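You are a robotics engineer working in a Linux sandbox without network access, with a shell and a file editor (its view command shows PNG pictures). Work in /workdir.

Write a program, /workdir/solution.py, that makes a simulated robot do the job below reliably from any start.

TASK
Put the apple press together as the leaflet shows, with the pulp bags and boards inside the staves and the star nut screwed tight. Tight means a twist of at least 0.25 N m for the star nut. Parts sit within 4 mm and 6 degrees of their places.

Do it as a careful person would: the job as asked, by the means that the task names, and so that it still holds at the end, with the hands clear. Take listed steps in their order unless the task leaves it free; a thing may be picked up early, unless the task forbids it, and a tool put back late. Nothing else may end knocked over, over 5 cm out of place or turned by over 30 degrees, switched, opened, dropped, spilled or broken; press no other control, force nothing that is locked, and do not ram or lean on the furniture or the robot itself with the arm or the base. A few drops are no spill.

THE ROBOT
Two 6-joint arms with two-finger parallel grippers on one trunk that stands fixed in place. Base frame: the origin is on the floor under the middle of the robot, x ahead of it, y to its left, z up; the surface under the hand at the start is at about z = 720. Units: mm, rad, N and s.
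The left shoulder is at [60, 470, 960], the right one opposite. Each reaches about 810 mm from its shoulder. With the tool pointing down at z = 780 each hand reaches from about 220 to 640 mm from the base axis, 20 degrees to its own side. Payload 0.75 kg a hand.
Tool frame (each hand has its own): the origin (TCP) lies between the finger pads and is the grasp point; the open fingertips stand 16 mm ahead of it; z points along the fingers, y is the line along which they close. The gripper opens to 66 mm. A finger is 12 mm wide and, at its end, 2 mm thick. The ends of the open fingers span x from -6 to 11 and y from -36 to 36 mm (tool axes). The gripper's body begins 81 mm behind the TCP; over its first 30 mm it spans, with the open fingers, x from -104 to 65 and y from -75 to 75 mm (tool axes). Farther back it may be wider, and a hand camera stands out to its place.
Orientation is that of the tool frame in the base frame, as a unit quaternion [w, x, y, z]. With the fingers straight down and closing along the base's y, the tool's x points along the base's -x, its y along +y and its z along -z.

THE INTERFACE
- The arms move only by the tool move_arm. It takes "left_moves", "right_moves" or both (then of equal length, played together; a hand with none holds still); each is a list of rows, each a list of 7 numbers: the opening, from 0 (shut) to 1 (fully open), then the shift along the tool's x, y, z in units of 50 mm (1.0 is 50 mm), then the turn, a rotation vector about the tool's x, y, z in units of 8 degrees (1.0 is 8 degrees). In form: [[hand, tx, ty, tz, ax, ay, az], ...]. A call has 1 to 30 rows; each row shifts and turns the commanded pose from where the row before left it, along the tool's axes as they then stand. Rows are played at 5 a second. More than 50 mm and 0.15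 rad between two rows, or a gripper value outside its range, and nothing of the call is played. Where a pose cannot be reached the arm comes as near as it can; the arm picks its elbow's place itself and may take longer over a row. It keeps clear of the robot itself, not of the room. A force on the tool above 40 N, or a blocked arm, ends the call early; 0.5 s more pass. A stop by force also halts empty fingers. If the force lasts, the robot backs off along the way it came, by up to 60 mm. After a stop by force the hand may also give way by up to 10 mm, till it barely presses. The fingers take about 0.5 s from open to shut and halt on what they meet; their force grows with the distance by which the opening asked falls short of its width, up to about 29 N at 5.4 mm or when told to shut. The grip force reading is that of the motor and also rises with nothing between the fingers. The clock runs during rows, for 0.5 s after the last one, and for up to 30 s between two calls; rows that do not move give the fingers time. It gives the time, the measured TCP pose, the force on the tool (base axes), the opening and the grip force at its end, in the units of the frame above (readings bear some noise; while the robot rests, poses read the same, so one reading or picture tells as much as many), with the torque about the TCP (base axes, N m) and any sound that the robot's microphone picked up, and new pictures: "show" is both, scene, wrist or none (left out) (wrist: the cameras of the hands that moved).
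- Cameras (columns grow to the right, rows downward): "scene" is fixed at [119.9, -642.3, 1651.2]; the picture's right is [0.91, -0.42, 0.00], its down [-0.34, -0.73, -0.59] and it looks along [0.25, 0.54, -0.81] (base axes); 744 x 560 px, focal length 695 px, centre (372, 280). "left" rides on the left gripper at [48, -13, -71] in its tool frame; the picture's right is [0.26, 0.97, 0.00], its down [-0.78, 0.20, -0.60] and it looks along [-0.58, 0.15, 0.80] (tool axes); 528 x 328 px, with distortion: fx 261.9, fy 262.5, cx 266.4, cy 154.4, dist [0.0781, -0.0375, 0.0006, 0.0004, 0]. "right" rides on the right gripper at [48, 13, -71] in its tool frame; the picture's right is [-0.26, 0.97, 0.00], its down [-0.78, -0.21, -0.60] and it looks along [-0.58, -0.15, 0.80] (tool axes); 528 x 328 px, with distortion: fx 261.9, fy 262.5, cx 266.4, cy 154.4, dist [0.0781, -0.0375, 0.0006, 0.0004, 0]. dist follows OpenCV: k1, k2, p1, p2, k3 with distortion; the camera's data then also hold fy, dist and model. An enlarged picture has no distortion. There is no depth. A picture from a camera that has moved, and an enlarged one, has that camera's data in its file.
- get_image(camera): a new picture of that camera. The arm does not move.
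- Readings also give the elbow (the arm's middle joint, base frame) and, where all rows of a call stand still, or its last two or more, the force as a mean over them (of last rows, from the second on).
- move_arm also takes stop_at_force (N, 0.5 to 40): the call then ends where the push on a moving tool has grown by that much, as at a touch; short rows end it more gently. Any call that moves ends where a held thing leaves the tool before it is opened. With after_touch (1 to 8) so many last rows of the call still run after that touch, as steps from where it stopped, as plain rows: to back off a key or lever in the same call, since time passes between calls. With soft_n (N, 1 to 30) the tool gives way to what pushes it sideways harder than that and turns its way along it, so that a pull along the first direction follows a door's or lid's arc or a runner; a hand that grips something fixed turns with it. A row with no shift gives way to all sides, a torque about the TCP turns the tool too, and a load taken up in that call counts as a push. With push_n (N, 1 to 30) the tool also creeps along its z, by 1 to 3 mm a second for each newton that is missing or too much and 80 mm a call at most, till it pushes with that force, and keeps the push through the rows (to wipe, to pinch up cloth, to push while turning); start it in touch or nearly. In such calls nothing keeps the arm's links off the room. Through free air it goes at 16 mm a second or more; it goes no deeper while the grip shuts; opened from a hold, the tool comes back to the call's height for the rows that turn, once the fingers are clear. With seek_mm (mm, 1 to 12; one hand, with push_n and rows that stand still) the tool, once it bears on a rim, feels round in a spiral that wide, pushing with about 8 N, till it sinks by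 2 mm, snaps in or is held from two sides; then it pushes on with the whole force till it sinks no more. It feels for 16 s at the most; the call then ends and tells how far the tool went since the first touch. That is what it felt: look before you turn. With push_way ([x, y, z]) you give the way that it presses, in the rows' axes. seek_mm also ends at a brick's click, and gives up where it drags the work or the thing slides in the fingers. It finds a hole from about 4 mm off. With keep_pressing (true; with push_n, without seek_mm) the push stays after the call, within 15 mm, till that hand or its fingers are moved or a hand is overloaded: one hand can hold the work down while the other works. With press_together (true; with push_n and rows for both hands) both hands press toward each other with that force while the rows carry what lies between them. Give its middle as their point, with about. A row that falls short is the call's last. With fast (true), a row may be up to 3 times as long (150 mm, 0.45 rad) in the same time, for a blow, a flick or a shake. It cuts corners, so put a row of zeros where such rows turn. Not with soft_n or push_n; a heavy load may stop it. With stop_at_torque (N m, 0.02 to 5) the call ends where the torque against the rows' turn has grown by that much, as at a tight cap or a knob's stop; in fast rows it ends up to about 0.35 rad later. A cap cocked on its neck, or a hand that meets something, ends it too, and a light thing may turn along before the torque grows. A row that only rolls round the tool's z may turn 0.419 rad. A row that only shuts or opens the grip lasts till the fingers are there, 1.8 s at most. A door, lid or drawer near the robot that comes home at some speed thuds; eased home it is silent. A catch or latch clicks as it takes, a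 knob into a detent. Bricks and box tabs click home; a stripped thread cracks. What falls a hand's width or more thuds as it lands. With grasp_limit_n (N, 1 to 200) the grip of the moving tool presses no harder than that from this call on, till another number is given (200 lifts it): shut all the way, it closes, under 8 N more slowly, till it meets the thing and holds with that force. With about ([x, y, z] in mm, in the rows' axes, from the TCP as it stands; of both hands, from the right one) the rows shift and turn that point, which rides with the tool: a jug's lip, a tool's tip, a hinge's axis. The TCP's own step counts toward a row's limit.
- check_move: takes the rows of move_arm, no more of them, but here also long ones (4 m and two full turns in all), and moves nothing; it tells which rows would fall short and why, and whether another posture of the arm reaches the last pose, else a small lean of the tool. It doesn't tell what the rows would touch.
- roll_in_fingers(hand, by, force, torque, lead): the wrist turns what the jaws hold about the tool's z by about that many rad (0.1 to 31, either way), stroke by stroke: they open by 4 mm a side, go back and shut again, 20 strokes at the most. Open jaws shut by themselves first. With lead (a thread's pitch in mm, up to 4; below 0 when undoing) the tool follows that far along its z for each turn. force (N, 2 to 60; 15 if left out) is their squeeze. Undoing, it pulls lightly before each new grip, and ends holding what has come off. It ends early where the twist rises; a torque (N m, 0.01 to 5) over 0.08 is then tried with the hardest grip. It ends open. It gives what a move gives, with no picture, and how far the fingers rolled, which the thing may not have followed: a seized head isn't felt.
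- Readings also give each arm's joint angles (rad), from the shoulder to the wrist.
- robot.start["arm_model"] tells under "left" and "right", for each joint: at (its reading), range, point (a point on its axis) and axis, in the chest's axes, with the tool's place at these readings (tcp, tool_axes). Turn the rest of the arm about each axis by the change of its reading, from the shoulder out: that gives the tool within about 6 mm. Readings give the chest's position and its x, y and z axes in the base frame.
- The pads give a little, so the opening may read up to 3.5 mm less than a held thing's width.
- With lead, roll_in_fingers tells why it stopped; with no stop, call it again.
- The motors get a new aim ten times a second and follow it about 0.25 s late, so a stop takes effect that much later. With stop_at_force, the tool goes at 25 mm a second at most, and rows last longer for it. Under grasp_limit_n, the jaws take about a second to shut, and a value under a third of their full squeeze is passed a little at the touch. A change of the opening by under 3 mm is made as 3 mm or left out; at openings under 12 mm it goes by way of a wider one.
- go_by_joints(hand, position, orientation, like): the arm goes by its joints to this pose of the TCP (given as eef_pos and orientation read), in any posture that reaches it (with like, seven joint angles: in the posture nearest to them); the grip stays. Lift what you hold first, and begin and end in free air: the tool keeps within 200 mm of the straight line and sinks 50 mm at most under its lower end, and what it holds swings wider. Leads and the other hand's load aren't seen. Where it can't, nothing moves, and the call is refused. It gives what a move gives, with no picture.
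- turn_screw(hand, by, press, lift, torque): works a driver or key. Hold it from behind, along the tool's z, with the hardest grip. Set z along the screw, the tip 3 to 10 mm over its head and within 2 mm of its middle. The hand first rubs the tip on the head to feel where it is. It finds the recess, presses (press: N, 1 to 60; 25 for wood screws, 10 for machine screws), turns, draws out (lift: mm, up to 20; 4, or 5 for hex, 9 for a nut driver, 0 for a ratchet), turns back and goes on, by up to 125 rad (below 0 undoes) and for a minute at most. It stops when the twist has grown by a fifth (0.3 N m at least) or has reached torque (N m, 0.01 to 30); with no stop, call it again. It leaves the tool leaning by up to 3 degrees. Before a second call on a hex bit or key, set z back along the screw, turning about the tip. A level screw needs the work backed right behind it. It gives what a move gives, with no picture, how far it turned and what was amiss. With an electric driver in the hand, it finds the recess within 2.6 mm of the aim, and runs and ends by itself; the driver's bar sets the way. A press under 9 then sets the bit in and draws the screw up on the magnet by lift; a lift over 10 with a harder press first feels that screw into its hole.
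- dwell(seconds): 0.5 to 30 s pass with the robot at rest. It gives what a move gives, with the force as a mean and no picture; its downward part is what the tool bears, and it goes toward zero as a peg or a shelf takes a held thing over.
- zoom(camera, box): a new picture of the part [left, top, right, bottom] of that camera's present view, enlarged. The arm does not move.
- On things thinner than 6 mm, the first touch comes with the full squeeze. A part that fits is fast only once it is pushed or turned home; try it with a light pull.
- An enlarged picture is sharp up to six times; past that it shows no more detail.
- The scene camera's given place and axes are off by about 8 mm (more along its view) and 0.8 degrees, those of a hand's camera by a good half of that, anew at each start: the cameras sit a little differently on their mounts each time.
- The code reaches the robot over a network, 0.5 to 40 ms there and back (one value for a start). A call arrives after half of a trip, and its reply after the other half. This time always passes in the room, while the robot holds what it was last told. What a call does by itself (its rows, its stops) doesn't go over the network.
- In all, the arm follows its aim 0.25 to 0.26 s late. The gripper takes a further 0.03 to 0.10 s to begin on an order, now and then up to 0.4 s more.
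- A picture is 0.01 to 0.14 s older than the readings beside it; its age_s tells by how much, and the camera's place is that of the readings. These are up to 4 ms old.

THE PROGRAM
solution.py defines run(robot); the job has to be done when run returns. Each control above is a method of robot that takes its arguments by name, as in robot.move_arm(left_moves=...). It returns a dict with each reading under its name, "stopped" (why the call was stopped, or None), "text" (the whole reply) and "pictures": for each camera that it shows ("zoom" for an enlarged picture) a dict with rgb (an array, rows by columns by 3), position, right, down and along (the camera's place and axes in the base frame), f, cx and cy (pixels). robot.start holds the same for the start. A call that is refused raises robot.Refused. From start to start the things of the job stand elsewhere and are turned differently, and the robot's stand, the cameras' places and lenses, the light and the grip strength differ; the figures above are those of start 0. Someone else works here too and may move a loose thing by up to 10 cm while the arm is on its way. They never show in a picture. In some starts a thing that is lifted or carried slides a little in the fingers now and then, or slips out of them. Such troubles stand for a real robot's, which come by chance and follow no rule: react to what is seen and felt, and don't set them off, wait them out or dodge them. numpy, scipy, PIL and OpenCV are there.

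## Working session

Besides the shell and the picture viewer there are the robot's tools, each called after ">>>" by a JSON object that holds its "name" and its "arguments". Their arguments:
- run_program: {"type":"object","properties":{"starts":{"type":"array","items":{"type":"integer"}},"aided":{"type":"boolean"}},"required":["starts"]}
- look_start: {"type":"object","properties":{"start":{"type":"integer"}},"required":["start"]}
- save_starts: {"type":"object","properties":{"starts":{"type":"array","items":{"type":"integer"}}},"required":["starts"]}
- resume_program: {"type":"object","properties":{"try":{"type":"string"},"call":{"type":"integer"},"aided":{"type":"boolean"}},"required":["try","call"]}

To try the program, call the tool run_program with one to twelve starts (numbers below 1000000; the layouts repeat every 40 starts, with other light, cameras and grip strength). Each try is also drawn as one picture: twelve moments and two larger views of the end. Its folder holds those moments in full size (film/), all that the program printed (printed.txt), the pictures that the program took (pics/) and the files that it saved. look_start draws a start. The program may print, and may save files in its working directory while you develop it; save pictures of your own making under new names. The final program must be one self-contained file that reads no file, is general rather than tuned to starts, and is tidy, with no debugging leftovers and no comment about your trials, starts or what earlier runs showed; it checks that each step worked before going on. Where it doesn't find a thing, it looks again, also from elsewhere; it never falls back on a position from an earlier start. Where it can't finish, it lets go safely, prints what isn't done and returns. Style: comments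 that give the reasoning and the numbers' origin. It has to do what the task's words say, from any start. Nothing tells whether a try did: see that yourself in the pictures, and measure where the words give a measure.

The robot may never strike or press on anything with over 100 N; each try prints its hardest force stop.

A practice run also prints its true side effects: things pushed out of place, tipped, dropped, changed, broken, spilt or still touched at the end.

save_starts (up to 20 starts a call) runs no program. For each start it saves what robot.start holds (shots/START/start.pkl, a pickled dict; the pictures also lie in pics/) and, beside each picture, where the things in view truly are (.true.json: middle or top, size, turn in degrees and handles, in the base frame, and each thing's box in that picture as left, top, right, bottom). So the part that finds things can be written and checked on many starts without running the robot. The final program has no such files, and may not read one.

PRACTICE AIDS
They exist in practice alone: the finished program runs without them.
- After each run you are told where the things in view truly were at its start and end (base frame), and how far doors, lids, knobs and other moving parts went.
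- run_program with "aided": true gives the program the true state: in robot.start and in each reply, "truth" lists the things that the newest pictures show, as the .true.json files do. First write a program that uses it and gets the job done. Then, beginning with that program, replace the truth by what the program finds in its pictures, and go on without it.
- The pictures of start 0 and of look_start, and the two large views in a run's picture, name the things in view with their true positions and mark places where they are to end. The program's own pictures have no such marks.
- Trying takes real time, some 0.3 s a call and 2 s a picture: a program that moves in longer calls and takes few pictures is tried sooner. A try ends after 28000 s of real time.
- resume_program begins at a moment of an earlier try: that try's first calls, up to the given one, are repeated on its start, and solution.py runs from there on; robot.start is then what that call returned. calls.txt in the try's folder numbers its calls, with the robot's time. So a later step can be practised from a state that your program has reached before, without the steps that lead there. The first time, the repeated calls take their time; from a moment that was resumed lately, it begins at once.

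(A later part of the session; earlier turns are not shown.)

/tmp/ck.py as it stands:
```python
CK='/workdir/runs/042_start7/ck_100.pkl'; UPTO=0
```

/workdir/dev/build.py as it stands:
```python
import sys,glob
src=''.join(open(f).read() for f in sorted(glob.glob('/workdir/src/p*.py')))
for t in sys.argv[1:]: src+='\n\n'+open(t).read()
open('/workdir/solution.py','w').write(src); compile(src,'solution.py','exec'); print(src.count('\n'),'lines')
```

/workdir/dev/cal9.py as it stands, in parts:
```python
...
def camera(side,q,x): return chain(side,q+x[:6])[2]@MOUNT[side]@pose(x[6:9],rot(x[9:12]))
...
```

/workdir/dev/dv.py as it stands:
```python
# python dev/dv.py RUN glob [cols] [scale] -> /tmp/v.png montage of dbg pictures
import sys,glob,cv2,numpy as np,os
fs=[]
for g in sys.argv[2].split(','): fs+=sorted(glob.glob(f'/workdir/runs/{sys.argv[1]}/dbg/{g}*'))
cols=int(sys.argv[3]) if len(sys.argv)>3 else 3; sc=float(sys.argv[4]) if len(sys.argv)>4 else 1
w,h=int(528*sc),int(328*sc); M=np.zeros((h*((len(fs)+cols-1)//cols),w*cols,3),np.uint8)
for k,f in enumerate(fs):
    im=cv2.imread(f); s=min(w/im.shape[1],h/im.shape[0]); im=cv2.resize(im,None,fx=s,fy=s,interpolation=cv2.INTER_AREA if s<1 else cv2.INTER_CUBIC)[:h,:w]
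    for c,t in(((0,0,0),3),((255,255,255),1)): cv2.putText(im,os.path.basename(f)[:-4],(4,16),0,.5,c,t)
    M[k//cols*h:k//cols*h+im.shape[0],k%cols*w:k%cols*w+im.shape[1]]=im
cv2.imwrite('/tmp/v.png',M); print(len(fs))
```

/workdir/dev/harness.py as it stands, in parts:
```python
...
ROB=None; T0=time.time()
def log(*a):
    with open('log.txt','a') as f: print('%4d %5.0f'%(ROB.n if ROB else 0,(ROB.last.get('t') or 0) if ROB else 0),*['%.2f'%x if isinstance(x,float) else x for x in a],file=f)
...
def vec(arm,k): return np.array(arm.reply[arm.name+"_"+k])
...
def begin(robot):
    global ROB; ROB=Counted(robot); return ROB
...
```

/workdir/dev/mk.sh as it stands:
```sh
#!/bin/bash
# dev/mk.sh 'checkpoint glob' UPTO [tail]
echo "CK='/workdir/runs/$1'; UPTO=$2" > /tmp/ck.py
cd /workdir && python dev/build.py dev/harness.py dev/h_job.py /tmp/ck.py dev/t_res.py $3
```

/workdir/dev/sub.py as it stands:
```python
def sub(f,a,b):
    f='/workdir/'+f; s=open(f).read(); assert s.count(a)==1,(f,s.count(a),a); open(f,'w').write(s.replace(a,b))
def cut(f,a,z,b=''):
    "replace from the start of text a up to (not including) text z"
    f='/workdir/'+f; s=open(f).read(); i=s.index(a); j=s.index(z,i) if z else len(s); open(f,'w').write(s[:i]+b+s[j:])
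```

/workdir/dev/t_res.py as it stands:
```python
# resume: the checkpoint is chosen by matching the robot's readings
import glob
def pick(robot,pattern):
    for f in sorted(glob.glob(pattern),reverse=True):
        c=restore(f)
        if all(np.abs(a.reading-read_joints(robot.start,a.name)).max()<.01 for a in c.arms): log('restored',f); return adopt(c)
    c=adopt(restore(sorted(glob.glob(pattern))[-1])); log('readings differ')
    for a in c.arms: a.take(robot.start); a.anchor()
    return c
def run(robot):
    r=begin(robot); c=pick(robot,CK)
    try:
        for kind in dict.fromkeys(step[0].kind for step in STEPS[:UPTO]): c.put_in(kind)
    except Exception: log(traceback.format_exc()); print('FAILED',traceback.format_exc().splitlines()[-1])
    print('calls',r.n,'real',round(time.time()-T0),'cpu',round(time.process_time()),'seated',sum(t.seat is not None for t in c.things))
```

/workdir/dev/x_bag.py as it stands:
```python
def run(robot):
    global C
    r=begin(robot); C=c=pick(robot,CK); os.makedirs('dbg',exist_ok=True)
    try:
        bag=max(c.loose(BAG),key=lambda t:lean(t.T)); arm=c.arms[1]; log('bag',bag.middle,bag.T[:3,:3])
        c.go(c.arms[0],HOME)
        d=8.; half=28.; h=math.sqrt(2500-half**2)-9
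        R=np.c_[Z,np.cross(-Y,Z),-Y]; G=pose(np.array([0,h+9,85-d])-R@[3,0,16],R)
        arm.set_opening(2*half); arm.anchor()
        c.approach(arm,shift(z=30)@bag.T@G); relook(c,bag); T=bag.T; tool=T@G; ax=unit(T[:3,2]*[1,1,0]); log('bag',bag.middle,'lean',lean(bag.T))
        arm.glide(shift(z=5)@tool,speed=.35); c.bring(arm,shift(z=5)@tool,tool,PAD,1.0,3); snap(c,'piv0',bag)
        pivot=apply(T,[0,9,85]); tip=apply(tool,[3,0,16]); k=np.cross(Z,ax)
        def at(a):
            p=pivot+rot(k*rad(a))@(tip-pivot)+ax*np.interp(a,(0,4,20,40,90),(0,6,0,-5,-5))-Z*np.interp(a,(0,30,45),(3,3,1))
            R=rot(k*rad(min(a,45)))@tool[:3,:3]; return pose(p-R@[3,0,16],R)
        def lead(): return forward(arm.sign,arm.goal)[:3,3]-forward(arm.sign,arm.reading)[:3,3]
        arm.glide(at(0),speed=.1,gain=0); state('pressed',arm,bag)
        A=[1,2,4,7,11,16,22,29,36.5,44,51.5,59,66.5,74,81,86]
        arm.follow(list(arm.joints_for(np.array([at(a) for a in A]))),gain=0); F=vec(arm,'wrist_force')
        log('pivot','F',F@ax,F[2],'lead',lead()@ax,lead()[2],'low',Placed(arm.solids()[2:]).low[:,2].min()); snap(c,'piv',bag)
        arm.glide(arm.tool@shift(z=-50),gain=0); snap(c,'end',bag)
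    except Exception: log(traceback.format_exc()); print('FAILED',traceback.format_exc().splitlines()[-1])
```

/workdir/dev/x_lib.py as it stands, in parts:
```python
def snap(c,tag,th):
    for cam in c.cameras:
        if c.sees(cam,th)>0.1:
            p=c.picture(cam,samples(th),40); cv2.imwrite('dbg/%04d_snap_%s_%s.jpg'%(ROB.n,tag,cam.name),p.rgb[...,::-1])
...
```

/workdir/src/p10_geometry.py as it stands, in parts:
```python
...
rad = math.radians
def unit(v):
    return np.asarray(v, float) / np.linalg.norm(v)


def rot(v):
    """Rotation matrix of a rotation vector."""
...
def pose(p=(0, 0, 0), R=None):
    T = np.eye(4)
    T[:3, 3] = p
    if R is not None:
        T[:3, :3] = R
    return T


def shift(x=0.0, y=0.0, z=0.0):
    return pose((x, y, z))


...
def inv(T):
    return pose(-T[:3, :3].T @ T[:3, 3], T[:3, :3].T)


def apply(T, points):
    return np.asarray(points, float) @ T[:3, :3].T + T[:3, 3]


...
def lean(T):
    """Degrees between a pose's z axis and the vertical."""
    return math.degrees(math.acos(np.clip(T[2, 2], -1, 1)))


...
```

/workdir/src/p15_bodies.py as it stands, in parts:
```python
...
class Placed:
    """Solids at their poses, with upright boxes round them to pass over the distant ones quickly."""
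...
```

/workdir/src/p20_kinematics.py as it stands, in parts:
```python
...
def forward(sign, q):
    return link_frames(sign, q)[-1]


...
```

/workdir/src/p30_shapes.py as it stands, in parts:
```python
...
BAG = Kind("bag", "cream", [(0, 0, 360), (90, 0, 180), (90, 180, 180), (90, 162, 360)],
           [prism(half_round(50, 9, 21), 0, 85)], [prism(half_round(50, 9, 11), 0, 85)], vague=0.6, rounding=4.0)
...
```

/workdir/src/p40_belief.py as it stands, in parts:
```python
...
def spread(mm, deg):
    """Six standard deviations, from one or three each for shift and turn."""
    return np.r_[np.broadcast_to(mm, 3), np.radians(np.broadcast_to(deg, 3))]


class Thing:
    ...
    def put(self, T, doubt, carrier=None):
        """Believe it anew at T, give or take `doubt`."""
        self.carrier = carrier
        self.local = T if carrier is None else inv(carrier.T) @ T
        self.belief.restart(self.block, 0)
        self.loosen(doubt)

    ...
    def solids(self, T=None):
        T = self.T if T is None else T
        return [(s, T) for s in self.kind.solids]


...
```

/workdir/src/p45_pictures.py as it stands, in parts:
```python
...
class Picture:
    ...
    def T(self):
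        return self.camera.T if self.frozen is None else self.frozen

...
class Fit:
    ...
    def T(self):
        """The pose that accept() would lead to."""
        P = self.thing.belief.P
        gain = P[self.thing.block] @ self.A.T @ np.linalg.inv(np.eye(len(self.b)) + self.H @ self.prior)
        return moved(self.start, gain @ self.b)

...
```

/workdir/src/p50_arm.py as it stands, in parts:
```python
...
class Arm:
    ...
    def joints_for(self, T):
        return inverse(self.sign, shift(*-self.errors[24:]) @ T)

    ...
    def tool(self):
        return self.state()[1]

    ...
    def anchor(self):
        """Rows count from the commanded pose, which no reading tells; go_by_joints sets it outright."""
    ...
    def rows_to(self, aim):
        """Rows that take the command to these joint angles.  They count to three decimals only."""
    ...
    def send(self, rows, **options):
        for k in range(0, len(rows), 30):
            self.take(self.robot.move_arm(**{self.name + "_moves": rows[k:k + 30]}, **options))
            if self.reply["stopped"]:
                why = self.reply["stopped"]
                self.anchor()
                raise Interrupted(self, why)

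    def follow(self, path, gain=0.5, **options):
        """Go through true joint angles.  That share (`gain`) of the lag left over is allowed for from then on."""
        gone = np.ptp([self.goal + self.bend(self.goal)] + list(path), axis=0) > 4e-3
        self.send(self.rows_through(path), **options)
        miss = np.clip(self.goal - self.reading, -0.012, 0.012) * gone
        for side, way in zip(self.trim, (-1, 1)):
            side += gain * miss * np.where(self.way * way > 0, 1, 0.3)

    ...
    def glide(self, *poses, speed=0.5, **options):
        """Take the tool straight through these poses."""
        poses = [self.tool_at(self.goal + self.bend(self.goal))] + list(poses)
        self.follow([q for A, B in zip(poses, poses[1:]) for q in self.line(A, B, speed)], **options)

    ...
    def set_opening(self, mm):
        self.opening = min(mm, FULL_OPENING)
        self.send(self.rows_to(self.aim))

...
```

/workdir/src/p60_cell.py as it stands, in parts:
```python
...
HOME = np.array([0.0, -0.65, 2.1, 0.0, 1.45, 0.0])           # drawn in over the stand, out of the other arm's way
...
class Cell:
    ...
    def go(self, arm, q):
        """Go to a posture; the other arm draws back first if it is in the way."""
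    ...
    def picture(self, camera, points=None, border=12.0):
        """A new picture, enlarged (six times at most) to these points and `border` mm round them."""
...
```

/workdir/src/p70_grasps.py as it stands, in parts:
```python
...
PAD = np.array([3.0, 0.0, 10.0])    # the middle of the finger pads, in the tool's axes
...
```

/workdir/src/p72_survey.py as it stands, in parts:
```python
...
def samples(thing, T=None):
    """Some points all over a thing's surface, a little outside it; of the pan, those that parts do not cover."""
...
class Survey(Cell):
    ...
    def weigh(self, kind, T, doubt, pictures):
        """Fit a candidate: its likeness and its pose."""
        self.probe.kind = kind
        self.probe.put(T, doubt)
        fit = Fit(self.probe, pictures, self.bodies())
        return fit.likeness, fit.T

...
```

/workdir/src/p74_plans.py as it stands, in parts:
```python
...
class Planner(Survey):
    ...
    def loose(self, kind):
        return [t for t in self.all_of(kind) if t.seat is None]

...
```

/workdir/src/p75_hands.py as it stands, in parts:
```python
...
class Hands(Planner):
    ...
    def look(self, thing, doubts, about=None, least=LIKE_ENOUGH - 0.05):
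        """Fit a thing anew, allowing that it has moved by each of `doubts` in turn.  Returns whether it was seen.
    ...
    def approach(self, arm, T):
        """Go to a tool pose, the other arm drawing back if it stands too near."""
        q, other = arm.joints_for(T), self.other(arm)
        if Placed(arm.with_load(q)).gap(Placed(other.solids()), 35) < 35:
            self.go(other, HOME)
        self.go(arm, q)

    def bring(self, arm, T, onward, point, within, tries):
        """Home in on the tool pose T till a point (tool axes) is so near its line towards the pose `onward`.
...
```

```bash
cd /workdir && grep -v '  fit' runs/051_start7/log.txt | cut -c1-220; python dev/dv.py 051_start7 '*snap*' 4 0.5
```

```text
 100   178 restored /workdir/runs/042_start7/ck_100.pkl
 100   178 bag [ 365.15 -430.29  739.41] [[ 0.95  0.03  0.3 ]
 [ 0.3   0.04 -0.95]
 [-0.04  1.    0.03]]
 107     0 bag [ 365.28 -430.59  740.33] lean 89.02
 110   195 bring (tool axes) [-0.37  1.92  0.86] -> [ 0.2   0.14 -0.07] 2
 114     0 pressed w 56.40 tool [ 374.18 -460.53  768.63] lead 2.86 F [-1.5 -1.  16.7] truth ([351.0, -83.0, 771.0], 0.0, 0)
 115   200 pivot F -4.19 2.80 lead -3.48 -0.98 low 752.66
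6
```

View /tmp/v.png

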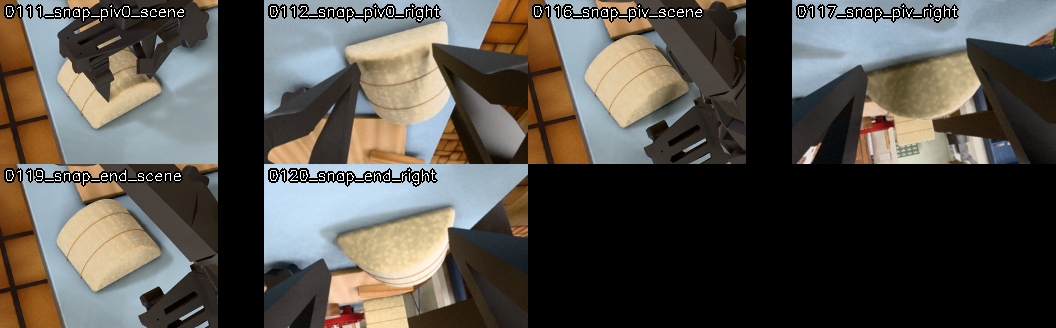

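```bash
cd /workdir && python - <<'E'
exec(open('/workdir/dev/sub.py').read())
cut('dev/x_bag.py',"        A=[1,2,4","        arm.glide(arm.tool@shift(z=-50)","""        for A in ([1,2,4,7,11,16],[22,29,36],[44,52],[59,66],[73,80]):
            arm.follow(list(arm.joints_for(np.array([at(a) for a in A]))),gain=0); F=vec(arm,'wrist_force')
            log('pivot',A[-1],'F',F@ax,F[2],'lead',lead()@ax,lead()[2],'w',arm.width,'low',Placed(arm.solids()[2:]).low[:,2].min()); snap(c,'piv',bag)
""")
E
dev/mk.sh '042_start7/ck_100.pkl' 0 "dev/x_lib.py dev/x_bag.py"
```

```text
2813 lines
```

>>> {"name": "resume_program", "arguments": {"try": "042_start7", "call": 100}}

```text
start 7: the program ran to its end; ended at 203 s after 31 calls; force stops 0; side effects: none; picture: runs/052_start7/film.png
truly, at the start (base frame, mm): apple press pan middle [475.0, 73.0, 810.0], turned -85.0 degrees; oak stave middle [372.0, 440.0, 789.0], turned -90.0 degrees; oak stave middle [372.0, 396.0, 789.0], turned -90.0 degrees; oak stave middle [372.0, 352.0, 789.0], turned -90.0 degrees; oak stave middle [372.0, 308.0, 789.0], turned -90.0 degrees; oak stave middle [372.0, 264.0, 789.0], turned -90.0 degrees; oak stave middle [372.0, 220.0, 789.0], turned -90.0 degrees; oak stave middle [434.0, 440.0, 789.0], turned -90.0 degrees; oak stave middle [434.0, 352.0, 789.0], turned -90.0 degrees; oak stave middle [434.0, 308.0, 789.0], turned -90.0 degrees; oak stave middle [434.0, 264.0, 789.0], turned -90.0 degrees; oak stave middle [434.0, 220.0, 789.0], turned -90.0 degrees; basket hoop middle [555.0, 407.0, 751.0], turned 18.0 degrees; pulp bag middle [351.0, -83.0, 771.0], turned 0.0 degrees; half-round pressing board middle [574.0, -142.0, 737.0], turned -87.0 degrees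; pulp bag middle [367.0, -427.0, 741.0], turned 18.0 degrees
truly, at the end (base frame, mm): apple press pan middle [475.0, 73.0, 810.0], turned -85.0 degrees; oak stave middle [372.0, 440.0, 789.0], turned -90.0 degrees; oak stave middle [372.0, 396.0, 789.0], turned -90.0 degrees; oak stave middle [372.0, 352.0, 789.0], turned -90.0 degrees; oak stave middle [372.0, 308.0, 789.0], turned -90.0 degrees; oak stave middle [372.0, 264.0, 789.0], turned -90.0 degrees; oak stave middle [372.0, 220.0, 789.0], turned -90.0 degrees; oak stave middle [434.0, 440.0, 789.0], turned -90.0 degrees; oak stave middle [434.0, 396.0, 789.0], turned -90.0 degrees; oak stave middle [434.0, 352.0, 789.0], turned -90.0 degrees; oak stave middle [434.0, 308.0, 789.0], turned -90.0 degrees; oak stave middle [434.0, 264.0, 789.0], turned -90.0 degrees; oak stave middle [434.0, 220.0, 789.0], turned -90.0 degrees; basket hoop middle [555.0, 407.0, 751.0], turned 18.0 degrees; pulp bag middle [351.0, -83.0, 771.0], turned 0.0 degrees; half-round pressing board middle [574.0, -142.0, 737.0], turned -87.0 degrees
```

```bash
cd /workdir && grep -v '  fit' runs/052_start7/log.txt | cut -c1-220; python dev/dv.py 052_start7 '*snap*' 4 0.6
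```

```text
 100   178 restored /workdir/runs/042_start7/ck_100.pkl
 100   178 bag [ 365.15 -430.29  739.41] [[ 0.95  0.03  0.3 ]
 [ 0.3   0.04 -0.95]
 [-0.04  1.    0.03]]
 107     0 bag [ 365.33 -430.54  740.25] lean 89.03
 109   194 bring (tool axes) [-0.44  2.24  0.04] -> [0.69 0.42 0.04] 1
 113     0 pressed w 56.10 tool [ 374.27 -460.95  769.15] lead 3.46 F [-0.8 -0.3 16.7] truth None
 114   197 pivot 16 F -2.45 9.30 lead 0.37 -2.05 w 56.40 low 821.61
 117   198 pivot 36 F -2.09 7.10 lead -2.26 -1.71 w 56.30 low 788.77
 120   199 pivot 52 F -3.61 5.10 lead -0.66 -1.44 w 56.30 low 769.32
 123   200 pivot 66 F -2.15 4.50 lead -2.34 -2.87 w 56.30 low 764.17
 126   201 pivot 80 F -2.09 6.30 lead -2.88 -2.58 w 56.10 low 756.76
14
```

View /tmp/v.png

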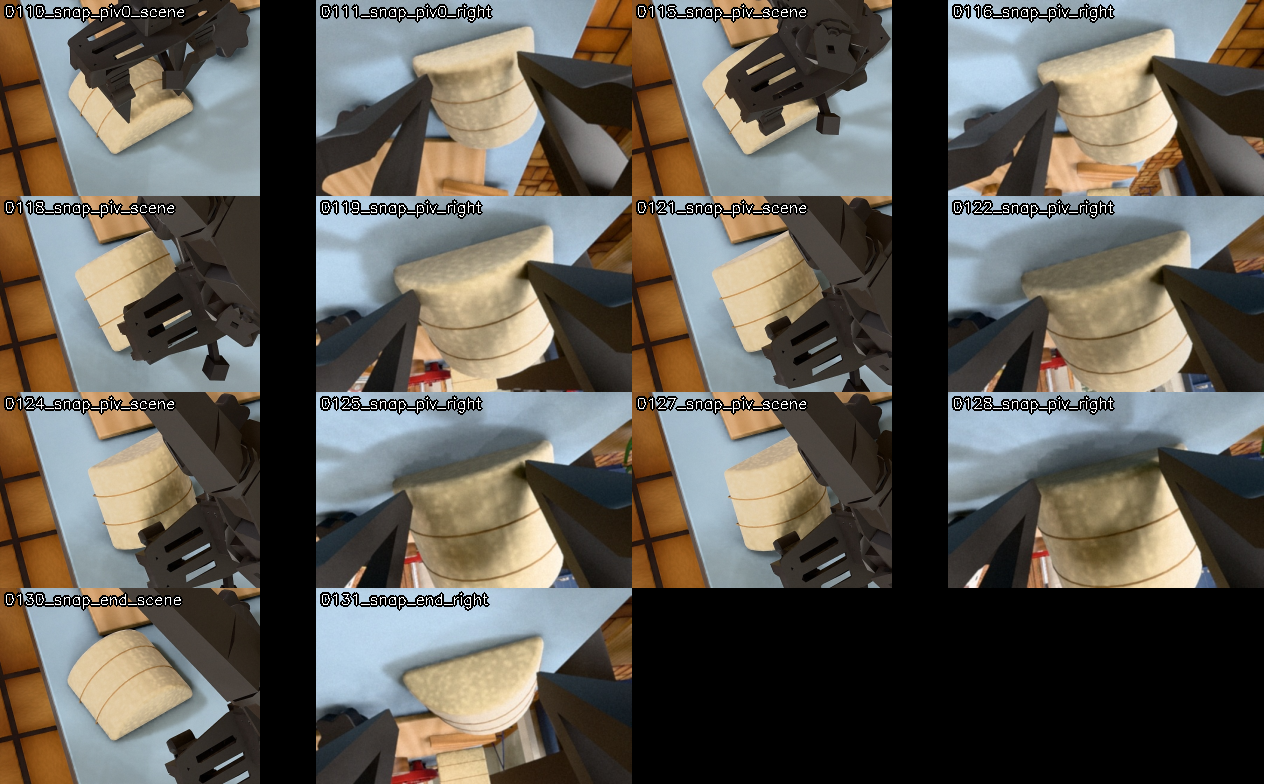

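```bash
cd /workdir && python - <<'E'
exec(open('/workdir/dev/sub.py').read())
sub('dev/x_bag.py',"min(a,45)","min(a,60)")
sub('dev/x_bag.py',"[44,52],[59,66],[73,80])","[44,52],[59],[66],[73],[80])")
sub('dev/x_bag.py',"snap(c,'piv',bag)\n","""snap(c,'piv',bag)
            bag.put(pose(pivot)@pose(np.zeros(3),rot(k*rad(A[-1]-last)))@pose(-pivot)@bag.T,spread(1,1)); last=A[-1]
            ok=c.look(bag,[spread(2,3),spread(4,8)]); log('   seen',ok,'angle',lean(bag.T)-90,'pivot moved',(apply(bag.T,[0,9,85])-pivot)@ax,'tips in bag',apply(inv(bag.T)@arm.tool,[3,0,16]))
""")
sub('dev/x_bag.py',"        for A in","        last=0\n        for A in")
E
dev/mk.sh '042_start7/ck_100.pkl' 0 "dev/x_lib.py dev/x_bag.py"
```

```text
2816 lines
```

>>> {"name": "resume_program", "arguments": {"try": "042_start7", "call": 100}}

```text
start 7: the program ran to its end; ended at 211 s after 54 calls; force stops 0; side effects: none; picture: runs/053_start7/film.png
truly, at the start (base frame, mm): apple press pan middle [475.0, 73.0, 810.0], turned -85.0 degrees; oak stave middle [372.0, 440.0, 789.0], turned -90.0 degrees; oak stave middle [372.0, 396.0, 789.0], turned -90.0 degrees; oak stave middle [372.0, 352.0, 789.0], turned -90.0 degrees; oak stave middle [372.0, 308.0, 789.0], turned -90.0 degrees; oak stave middle [372.0, 264.0, 789.0], turned -90.0 degrees; oak stave middle [372.0, 220.0, 789.0], turned -90.0 degrees; oak stave middle [434.0, 440.0, 789.0], turned -90.0 degrees; oak stave middle [434.0, 352.0, 789.0], turned -90.0 degrees; oak stave middle [434.0, 308.0, 789.0], turned -90.0 degrees; oak stave middle [434.0, 264.0, 789.0], turned -90.0 degrees; oak stave middle [434.0, 220.0, 789.0], turned -90.0 degrees; basket hoop middle [555.0, 407.0, 751.0],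 turned 18.0 degrees; pulp bag middle [351.0, -83.0, 771.0], turned 0.0 degrees; half-round pressing board middle [574.0, -142.0, 737.0], turned -87.0 degrees; pulp bag middle [367.0, -427.0, 741.0], turned 18.0 degrees
truly, at the end (base frame, mm): apple press pan middle [475.0, 73.0, 810.0], turned -85.0 degrees; oak stave middle [372.0, 440.0, 789.0], turned -90.0 degrees; oak stave middle [372.0, 396.0, 789.0], turned -90.0 degrees; oak stave middle [372.0, 352.0, 789.0], turned -90.0 degrees; oak stave middle [372.0, 308.0, 789.0], turned -90.0 degrees; oak stave middle [372.0, 264.0, 789.0], turned -90.0 degrees; oak stave middle [372.0, 220.0, 789.0], turned -90.0 degrees; oak stave middle [434.0, 440.0, 789.0], turned -90.0 degrees; oak stave middle [434.0, 396.0, 789.0], turned -90.0 degrees; oak stave middle [434.0, 352.0, 789.0], turned -90.0 degrees; oak stave middle [434.0, 308.0, 789.0], turned -90.0 degrees; oak stave middle [434.0, 264.0, 789.0], turned -90.0 degrees; oak stave middle [434.0, 220.0, 789.0], turned -90.0 degrees; basket hoop middle [555.0, 407.0, 751.0], turned 18.0 degrees; pulp bag middle [351.0, -83.0, 771.0], turned 0.0 degrees; half-round pressing board middle [574.0, -142.0, 737.0], turned -87.0 degrees
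```

```bash
cd /workdir && grep -v '  fit' runs/053_start7/log.txt | cut -c1-220; python dev/dv.py 053_start7 '*snap*scene*' 5 0.6
```

```text
 100   178 restored /workdir/runs/042_start7/ck_100.pkl
 100   178 bag [ 365.15 -430.29  739.41] [[ 0.95  0.03  0.3 ]
 [ 0.3   0.04 -0.95]
 [-0.04  1.    0.03]]
 107     0 bag [ 365.3  -430.72  740.3 ] lean 89.04
 111   197 bring (tool axes) [-0.55  1.91  0.53] -> [-0.28 -0.64  0.52] 3
 115     0 pressed w 55.90 tool [ 374.01 -459.96  768.91] lead 3.19 F [-3.2 -0.8 16.5] truth None
 116   200 pivot 16 F -2.92 8.60 lead 1.00 -2.60 w 56.40 low 822.57
 120     0    seen True angle 13.80 pivot moved 0.68 tips in bag [ 0.56 42.61 77.39]
 121   202 pivot 36 F -2.51 3.00 lead -0.96 -2.00 w 55.90 low 788.71
 126     0    seen False angle 33.80 pivot moved 0.10 tips in bag [ 0.79 41.15 74.27]
 127   204 pivot 52 F -3.72 1.70 lead -1.58 -2.18 w 55.90 low 756.62
 131     0    seen False angle 49.79 pivot moved -0.37 tips in bag [ 0.28 41.   73.58]
 132   205 pivot 59 F -3.25 1.90 lead -2.58 -2.68 w 55.90 low 741.82
 136     0    seen False angle 56.79 pivot moved -0.57 tips in bag [-0.12 41.8  74.03]
 137   206 pivot 66 F -4.04 3.20 lead -0.87 -3.41 w 55.90 low 737.12
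 141     0    seen False angle 63.79 pivot moved -0.77 tips in bag [ 0.61 40.26 72.71]
 142   207 pivot 73 F -3.59 2.70 lead -1.63 -2.47 w 55.90 low 732.54
 146     0    seen False angle 70.78 pivot moved -0.95 tips in bag [ 0.09 40.16 74.1 ]
 147   209 pivot 80 F -3.61 3.90 lead -0.63 -3.59 w 55.90 low 730.02
 151     0    seen False angle 77.77 pivot moved -1.11 tips in bag [ 1.03 39.12 73.19]
9
```

View /tmp/v.png

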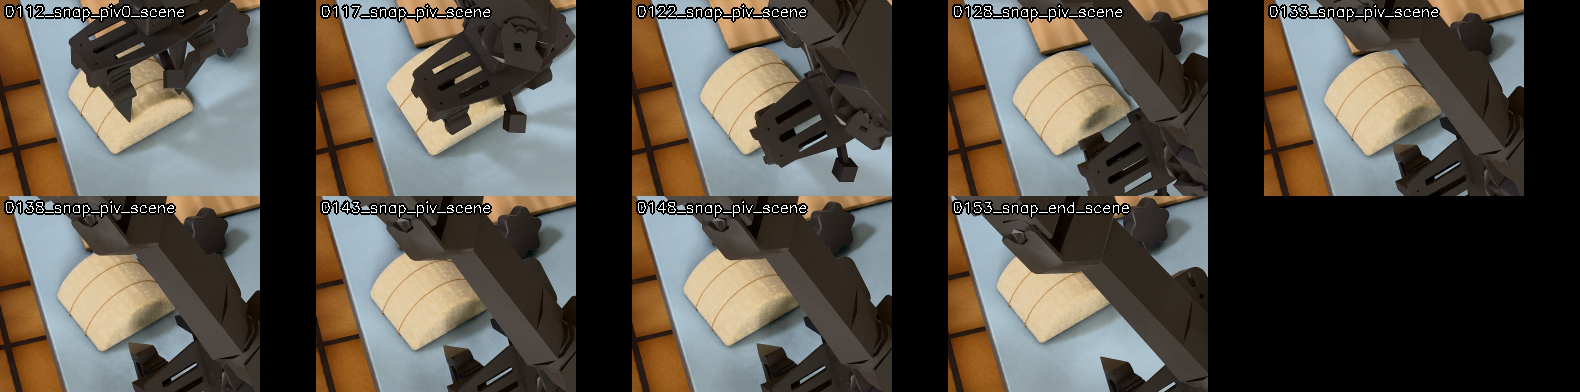

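```bash
cd /workdir && cat > dev/x_bag.py <<'E'
def tipgrasp(): pass
def relook(c,th): return c.look(th,[spread((1,1,.3),(.3,.3,1)),spread((6,6,1),(1,1,8)),spread((20,20,1),(1,1,15))])
def angle_of(c,bag,T,pivot,k,ax,arm):
    pics=[c.picture(cam,samples(bag),50) for cam in (c.scene,arm.camera)]
    for p in pics: cv2.imwrite('dbg/%04d_snap_%s.jpg'%(ROB.n,p.camera.name),p.rgb[...,::-1])
    c.things.remove(bag); best=[]
    for a in (0,15,30,42,52,62,72,90):
        for s in (0,-10):
            best.append(c.weigh(BAG,pose(pivot+ax*s)@pose(np.zeros(3),rot(k*rad(a)))@pose(-pivot)@T,spread(4,5),pics))
    c.things.append(bag); v,B=max(best,key=lambda b:b[0])
    log('   like',v,'angle',lean(B)-90,'pivot moved',(apply(B,[0,9,85])-pivot)@ax,'tips in bag',apply(inv(B)@arm.tool,[3,0,16]))
def run(robot):
    global C
    r=begin(robot); C=c=pick(robot,CK); os.makedirs('dbg',exist_ok=True)
    try:
        bag=max(c.loose(BAG),key=lambda t:lean(t.T)); arm=c.arms[1]
        c.go(c.arms[0],HOME)
        d=9.; half=31.; h=math.sqrt(2500-half**2)-9
        R=np.c_[Z,np.cross(-Y,Z),-Y]; G=pose(np.array([0,h+9,85-d])-R@[3,0,16],R)
        arm.set_opening(2*half); arm.anchor()
        c.approach(arm,shift(z=30)@bag.T@G); relook(c,bag); T=bag.T; tool=T@G; ax=unit(T[:3,2]*[1,1,0]); log('bag',bag.middle,'lean',lean(bag.T))
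        arm.glide(shift(z=5)@tool,speed=.35); c.bring(arm,shift(z=5)@tool,tool,PAD,1.0,3)
        pivot=apply(T,[0,9,85]); tip=apply(tool,[3,0,16]); k=np.cross(Z,ax)
        def at(a):
            p=pivot+rot(k*rad(a))@(tip-pivot)+ax*np.interp(a,(0,4,20,40,90),(0,6,1,-4,-10))-Z*np.interp(a,(0,30,45),(2,2,1))
            R=rot(k*rad(min(a,58)))@tool[:3,:3]; return pose(p-R@[3,0,16],R)
        def lead(): return forward(arm.sign,arm.goal)[:3,3]-forward(arm.sign,arm.reading)[:3,3]
        arm.glide(at(0),speed=.1,gain=0); log('pressed',vec(arm,'wrist_force'),arm.width)
        arm.opening=0; arm.send(arm.rows_to(arm.aim)*4,grasp_limit_n=6); log('pinched',vec(arm,'wrist_force'),arm.width)
        for A in ([1,2,4,7,11,16],[22,29,36],[44,52],[59],[66],[73],[80]):
            arm.follow(list(arm.joints_for(np.array([at(a) for a in A]))),gain=0); F=vec(arm,'wrist_force')
            log('pivot',A[-1],'F',F@ax,F[2],'lead',lead()@ax,lead()[2],'w',arm.width,'low',Placed(arm.solids()[2:]).low[:,2].min())
            angle_of(c,bag,T,pivot,k,ax,arm)
        arm.opening=66; arm.glide(arm.tool@shift(z=-50),gain=0); angle_of(c,bag,T,pivot,k,ax,arm)
    except Exception: log(traceback.format_exc()); print('FAILED',traceback.format_exc().splitlines()[-1])
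E
dev/mk.sh '042_start7/ck_100.pkl' 0 "dev/x_lib.py dev/x_bag.py"
```

```text
2826 lines
```

>>> {"name": "resume_program", "arguments": {"try": "042_start7", "call": 100}}

```text
start 7: the program ran to its end; ended at 217 s after 34 calls; force stops 0; side effects: none; picture: runs/054_start7/film.png
truly, at the start (base frame, mm): apple press pan middle [475.0, 73.0, 810.0], turned -85.0 degrees; oak stave middle [372.0, 440.0, 789.0], turned -90.0 degrees; oak stave middle [372.0, 396.0, 789.0], turned -90.0 degrees; oak stave middle [372.0, 352.0, 789.0], turned -90.0 degrees; oak stave middle [372.0, 308.0, 789.0], turned -90.0 degrees; oak stave middle [372.0, 264.0, 789.0], turned -90.0 degrees; oak stave middle [372.0, 220.0, 789.0], turned -90.0 degrees; oak stave middle [434.0, 440.0, 789.0], turned -90.0 degrees; oak stave middle [434.0, 352.0, 789.0], turned -90.0 degrees; oak stave middle [434.0, 308.0, 789.0], turned -90.0 degrees; oak stave middle [434.0, 264.0, 789.0], turned -90.0 degrees; oak stave middle [434.0, 220.0, 789.0], turned -90.0 degrees; basket hoop middle [555.0, 407.0, 751.0], turned 18.0 degrees; pulp bag middle [351.0, -83.0, 771.0], turned 0.0 degrees; half-round pressing board middle [574.0, -142.0, 737.0], turned -87.0 degrees; pulp bag middle [367.0, -427.0, 741.0], turned 18.0 degrees
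truly, at the end (base frame, mm): apple press pan middle [475.0, 73.0, 810.0], turned -85.0 degrees; oak stave middle [372.0, 440.0, 789.0], turned -90.0 degrees; oak stave middle [372.0, 396.0, 789.0], turned -90.0 degrees; oak stave middle [372.0, 352.0, 789.0], turned -90.0 degrees; oak stave middle [372.0, 308.0, 789.0], turned -90.0 degrees; oak stave middle [372.0, 264.0, 789.0], turned -90.0 degrees; oak stave middle [372.0, 220.0, 789.0], turned -90.0 degrees; oak stave middle [434.0, 440.0, 789.0], turned -90.0 degrees; oak stave middle [434.0, 396.0, 789.0], turned -90.0 degrees; oak stave middle [434.0, 352.0, 789.0], turned -90.0 degrees; oak stave middle [434.0, 308.0, 789.0], turned -90.0 degrees; oak stave middle [434.0, 264.0, 789.0], turned -90.0 degrees; oak stave middle [434.0, 220.0, 789.0], turned -90.0 degrees; basket hoop middle [555.0, 407.0, 751.0], turned 18.0 degrees; pulp bag middle [351.0, -83.0, 771.0], turned 0.0 degrees; half-round pressing board middle [574.0, -142.0, 737.0], turned -87.0 degrees
```

```bash
cd /workdir && grep -v '  fit' runs/054_start7/log.txt | cut -c1-220; python dev/dv.py 054_start7 '*snap*scene*' 4 0.6
```

```text
 100   178 restored /workdir/runs/042_start7/ck_100.pkl
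 107     0 bag [ 365.24 -430.46  740.22] lean 88.81
 108   190 bring (tool axes) [-0.23  0.25  0.38] -> [-0.23  0.25  0.38] 0
 109   192 pressed [-0.1  0.9 11. ] 61.90
 110   198 pinched [ 0.2  0.1 16.3] 61.70
 111   200 pivot 16 F -4.06 6.20 lead 0.91 -2.11 w 59.80 low 821.89
 113     0    like 0.65 angle 14.40 pivot moved 1.09 tips in bag [ 0.01 41.4  75.96]
 114   202 pivot 36 F -1.95 6.50 lead -3.19 -2.38 w 58.30 low 789.21
 116     0    like 0.61 angle 30.36 pivot moved 0.45 tips in bag [-0.98 42.82 76.27]
 117   205 pivot 52 F -2.09 4.50 lead -5.13 -2.26 w 56.40 low 756.55
 119     0    like 0.56 angle 43.53 pivot moved 0.81 tips in bag [-1.03 42.46 75.96]
 120   207 pivot 59 F -0.35 6.90 lead -5.86 -2.82 w 54.40 low 743.91
 122     0    like 0.61 angle 49.58 pivot moved -1.53 tips in bag [-1.1  44.28 77.19]
 123   209 pivot 66 F -0.76 7.20 lead -5.47 -4.21 w 54.20 low 742.24
 125     0    like 0.57 angle 56.54 pivot moved -5.02 tips in bag [-4.45 46.72 75.95]
 126   212 pivot 73 F -0.37 6.10 lead -8.23 -3.14 w 50.20 low 738.16
 128     0    like 0.57 angle 60.25 pivot moved -2.17 tips in bag [-1.41 44.85 79.11]
 129   214 pivot 80 F -0.33 4.70 lead -7.20 -1.22 w 35.00 low 733.88
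 131     0    like 0.59 angle 58.72 pivot moved -8.42 tips in bag [-4.09 47.92 87.5 ]
 134     0    like 0.49 angle -0.33 pivot moved -8.19 tips in bag [ -5.75  55.59 163.8 ]
8
```

View /tmp/v.png

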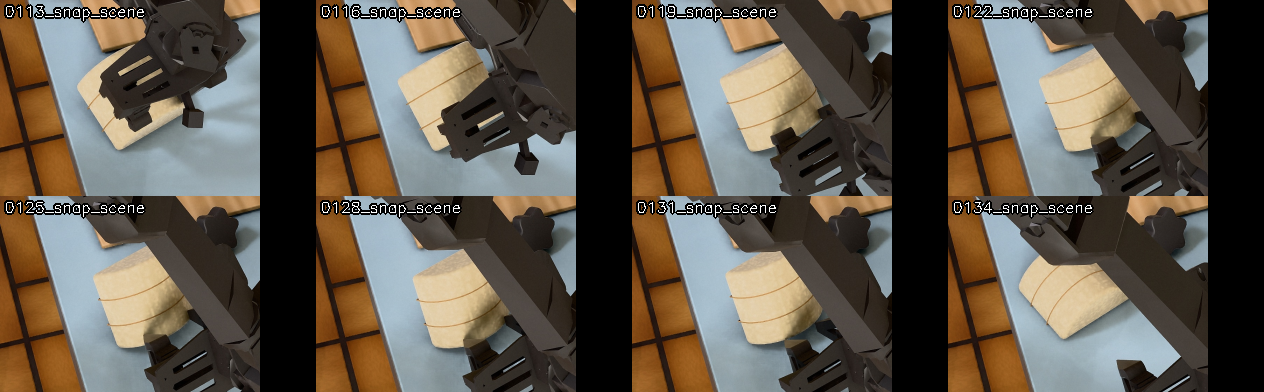

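```bash
cd /workdir && python - <<'E'
exec(open('/workdir/dev/sub.py').read())
f='dev/x_bag.py'
sub(f,"(0,4,20,40,90),(0,6,1,-4,-10)","(0,4,20,40,55,90),(0,6,1,-4,-12,-42)")
sub(f,"([1,2,4,7,11,16],[22,29,36],[44,52],[59],[66],[73],[80]):\n","([1,2,4,7,11,16,22,29,36],[44,52,59],[66,73],[80,87]):\n            if A[0]==44: arm.opening=arm.width\n")
sub(f,"d=9.;","d=8.;")
E
dev/mk.sh '042_start7/ck_100.pkl' 0 "dev/x_lib.py dev/x_bag.py"
```

```text
2827 lines
```

>>> {"name": "resume_program", "arguments": {"try": "042_start7", "call": 100}}

```text
start 7: the program ran to its end; ended at 214 s after 27 calls; force stops 0; side effects: none; picture: runs/055_start7/film.png
truly, at the start (base frame, mm): apple press pan middle [475.0, 73.0, 810.0], turned -85.0 degrees; oak stave middle [372.0, 440.0, 789.0], turned -90.0 degrees; oak stave middle [372.0, 396.0, 789.0], turned -90.0 degrees; oak stave middle [372.0, 352.0, 789.0], turned -90.0 degrees; oak stave middle [372.0, 308.0, 789.0], turned -90.0 degrees; oak stave middle [372.0, 264.0, 789.0], turned -90.0 degrees; oak stave middle [372.0, 220.0, 789.0], turned -90.0 degrees; oak stave middle [434.0, 440.0, 789.0], turned -90.0 degrees; oak stave middle [434.0, 352.0, 789.0], turned -90.0 degrees; oak stave middle [434.0, 308.0, 789.0], turned -90.0 degrees; oak stave middle [434.0, 264.0, 789.0], turned -90.0 degrees; oak stave middle [434.0, 220.0, 789.0], turned -90.0 degrees; basket hoop middle [555.0, 407.0, 751.0], turned 18.0 degrees; pulp bag middle [351.0, -83.0, 771.0], turned 0.0 degrees; half-round pressing board middle [574.0, -142.0, 737.0], turned -87.0 degrees; pulp bag middle [367.0, -427.0, 741.0], turned 18.0 degrees
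truly, at the end (base frame, mm): apple press pan middle [475.0, 73.0, 810.0], turned -85.0 degrees; oak stave middle [372.0, 440.0, 789.0], turned -90.0 degrees; oak stave middle [372.0, 396.0, 789.0], turned -90.0 degrees; oak stave middle [372.0, 352.0, 789.0], turned -90.0 degrees; oak stave middle [372.0, 308.0, 789.0], turned -90.0 degrees; oak stave middle [372.0, 264.0, 789.0], turned -90.0 degrees; oak stave middle [372.0, 220.0, 789.0], turned -90.0 degrees; oak stave middle [434.0, 440.0, 789.0], turned -90.0 degrees; oak stave middle [434.0, 396.0, 789.0], turned -90.0 degrees; oak stave middle [434.0, 352.0, 789.0], turned -90.0 degrees; oak stave middle [434.0, 308.0, 789.0], turned -90.0 degrees; oak stave middle [434.0, 264.0, 789.0], turned -90.0 degrees; oak stave middle [434.0, 220.0, 789.0], turned -90.0 degrees; basket hoop middle [555.0, 407.0, 751.0], turned 18.0 degrees; pulp bag middle [351.0, -83.0, 771.0], turned 0.0 degrees; half-round pressing board middle [574.0, -142.0, 737.0], turned -87.0 degrees
```

```bash
cd /workdir && grep -v '  fit' runs/055_start7/log.txt | cut -c1-220; python dev/dv.py 055_start7 '*snap*scene*' 5 0.6
```

```text
 100   178 restored /workdir/runs/042_start7/ck_100.pkl
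 107     0 bag [ 365.49 -430.56  740.19] lean 88.76
 110   194 bring (tool axes) [-0.77  1.85  0.39] -> [-0.13 -0.13  0.86] 2
 111   196 pressed [-0.8 -0.4 13.7] 62.20
 112   202 pinched [-2.4 -0.5 16.6] 61.20
 113   204 pivot 36 F -2.09 4.80 lead -2.10 -2.89 w 58.00 low 788.95
 115     0    like 0.57 angle 29.34 pivot moved -0.83 tips in bag [-0.38 43.18 77.89]
 116   207 pivot 59 F -3.33 2.80 lead -1.71 -1.65 w 57.10 low 741.88
 118     0    like 0.48 angle -1.00 pivot moved 0.32 tips in bag [-0.64 33.51 92.68]
 119   209 pivot 73 F 2.53 2.00 lead -2.67 -2.19 w 57.10 low 736.95
 121     0    like 0.53 angle -0.58 pivot moved -3.41 tips in bag [-0.94 28.84 90.03]
 122   211 pivot 87 F 3.99 1.70 lead -2.46 -0.51 w 57.10 low 728.19
 124     0    like 0.65 angle -0.67 pivot moved -10.82 tips in bag [-0.99 20.57 88.48]
 127     0    like 0.48 angle -0.53 pivot moved -11.02 tips in bag [ -0.18  48.48 132.37]
5
```

View /tmp/v.png

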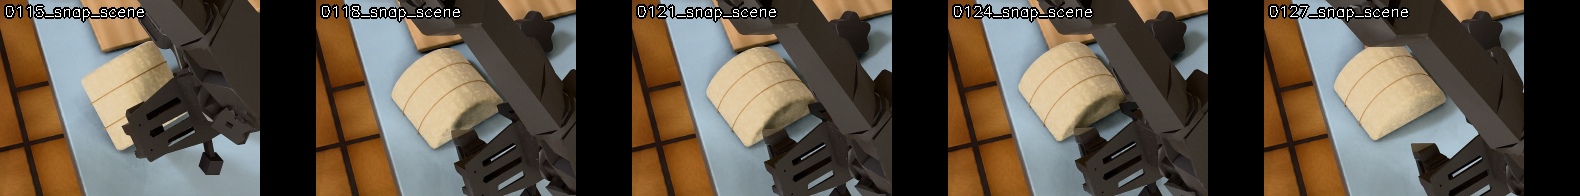

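```bash
cd /workdir && python - <<'E'
exec(open('/workdir/dev/sub.py').read())
f='dev/x_bag.py'
sub(f,"            if A[0]==44: arm.opening=arm.width\n","")
sub(f,"arm.opening=0;","arm.opening=50;")
sub(f,"(0,30,45),(2,2,1)","(0,20,45,90),(2,3.5,3.5,1)")
sub(f,"d=8.;","d=9.;")
E
dev/mk.sh '042_start7/ck_100.pkl' 0 "dev/x_lib.py dev/x_bag.py"
```

```text
2826 lines
```

>>> {"name": "resume_program", "arguments": {"try": "042_start7", "call": 100}}

```text
start 7: the program ran to its end; ended at 212 s after 26 calls; force stops 0; side effects: none; picture: runs/056_start7/film.png
truly, at the start (base frame, mm): apple press pan middle [475.0, 73.0, 810.0], turned -85.0 degrees; oak stave middle [372.0, 440.0, 789.0], turned -90.0 degrees; oak stave middle [372.0, 396.0, 789.0], turned -90.0 degrees; oak stave middle [372.0, 352.0, 789.0], turned -90.0 degrees; oak stave middle [372.0, 308.0, 789.0], turned -90.0 degrees; oak stave middle [372.0, 264.0, 789.0], turned -90.0 degrees; oak stave middle [372.0, 220.0, 789.0], turned -90.0 degrees; oak stave middle [434.0, 440.0, 789.0], turned -90.0 degrees; oak stave middle [434.0, 352.0, 789.0], turned -90.0 degrees; oak stave middle [434.0, 308.0, 789.0], turned -90.0 degrees; oak stave middle [434.0, 264.0, 789.0], turned -90.0 degrees; oak stave middle [434.0, 220.0, 789.0], turned -90.0 degrees; basket hoop middle [555.0, 407.0, 751.0], turned 18.0 degrees; pulp bag middle [351.0, -83.0, 771.0], turned 0.0 degrees; half-round pressing board middle [574.0, -142.0, 737.0], turned -87.0 degrees; pulp bag middle [367.0, -427.0, 741.0], turned 18.0 degrees
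truly, at the end (base frame, mm): apple press pan middle [475.0, 73.0, 810.0], turned -85.0 degrees; oak stave middle [372.0, 440.0, 789.0], turned -90.0 degrees; oak stave middle [372.0, 396.0, 789.0], turned -90.0 degrees; oak stave middle [372.0, 352.0, 789.0], turned -90.0 degrees; oak stave middle [372.0, 308.0, 789.0], turned -90.0 degrees; oak stave middle [372.0, 264.0, 789.0], turned -90.0 degrees; oak stave middle [372.0, 220.0, 789.0], turned -90.0 degrees; oak stave middle [434.0, 440.0, 789.0], turned -90.0 degrees; oak stave middle [434.0, 396.0, 789.0], turned -90.0 degrees; oak stave middle [434.0, 352.0, 789.0], turned -90.0 degrees; oak stave middle [434.0, 308.0, 789.0], turned -90.0 degrees; oak stave middle [434.0, 264.0, 789.0], turned -90.0 degrees; oak stave middle [434.0, 220.0, 789.0], turned -90.0 degrees; basket hoop middle [555.0, 407.0, 751.0], turned 18.0 degrees; pulp bag middle [351.0, -83.0, 771.0], turned 0.0 degrees; half-round pressing board middle [574.0, -142.0, 737.0], turned -87.0 degrees
```

```bash
cd /workdir && grep -v '  fit' runs/056_start7/log.txt | cut -c1-220; python dev/dv.py 056_start7 '*snap*scene*' 5 0.6
```

```text
 100   178 restored /workdir/runs/042_start7/ck_100.pkl
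 107     0 bag [ 365.3  -430.43  740.16] lean 88.82
 109   192 bring (tool axes) [0.56 1.19 0.55] -> [0.25 0.69 0.8 ] 1
 110   194 pressed [-1.1  0.2 10.4] 61.90
 111   200 pinched [-1.8  0.1 11.7] 61.70
 112   203 pivot 36 F -1.77 6.60 lead -3.15 -3.47 w 59.20 low 788.08
 114     0    like 0.60 angle 31.28 pivot moved -0.05 tips in bag [-0.9  42.03 76.62]
 115   205 pivot 59 F 1.75 7.20 lead -8.10 -3.28 w 51.20 low 742.28
 117     0    like 0.58 angle 56.40 pivot moved -11.98 tips in bag [-0.6  45.07 76.44]
 118   207 pivot 73 F 5.14 6.20 lead -7.57 -4.00 w 50.70 low 737.77
 120     0    like 0.58 angle 59.35 pivot moved -21.32 tips in bag [-0.27 43.98 79.36]
 121   209 pivot 87 F 3.83 3.50 lead -4.26 -3.55 w 50.70 low 731.23
 123     0    like 0.28 angle 9.93 pivot moved -12.44 tips in bag [ 5.77 22.89 88.01]
 126     0    like 0.20 angle 5.80 pivot moved -25.95 tips in bag [  5.41  59.27 144.19]
5
```

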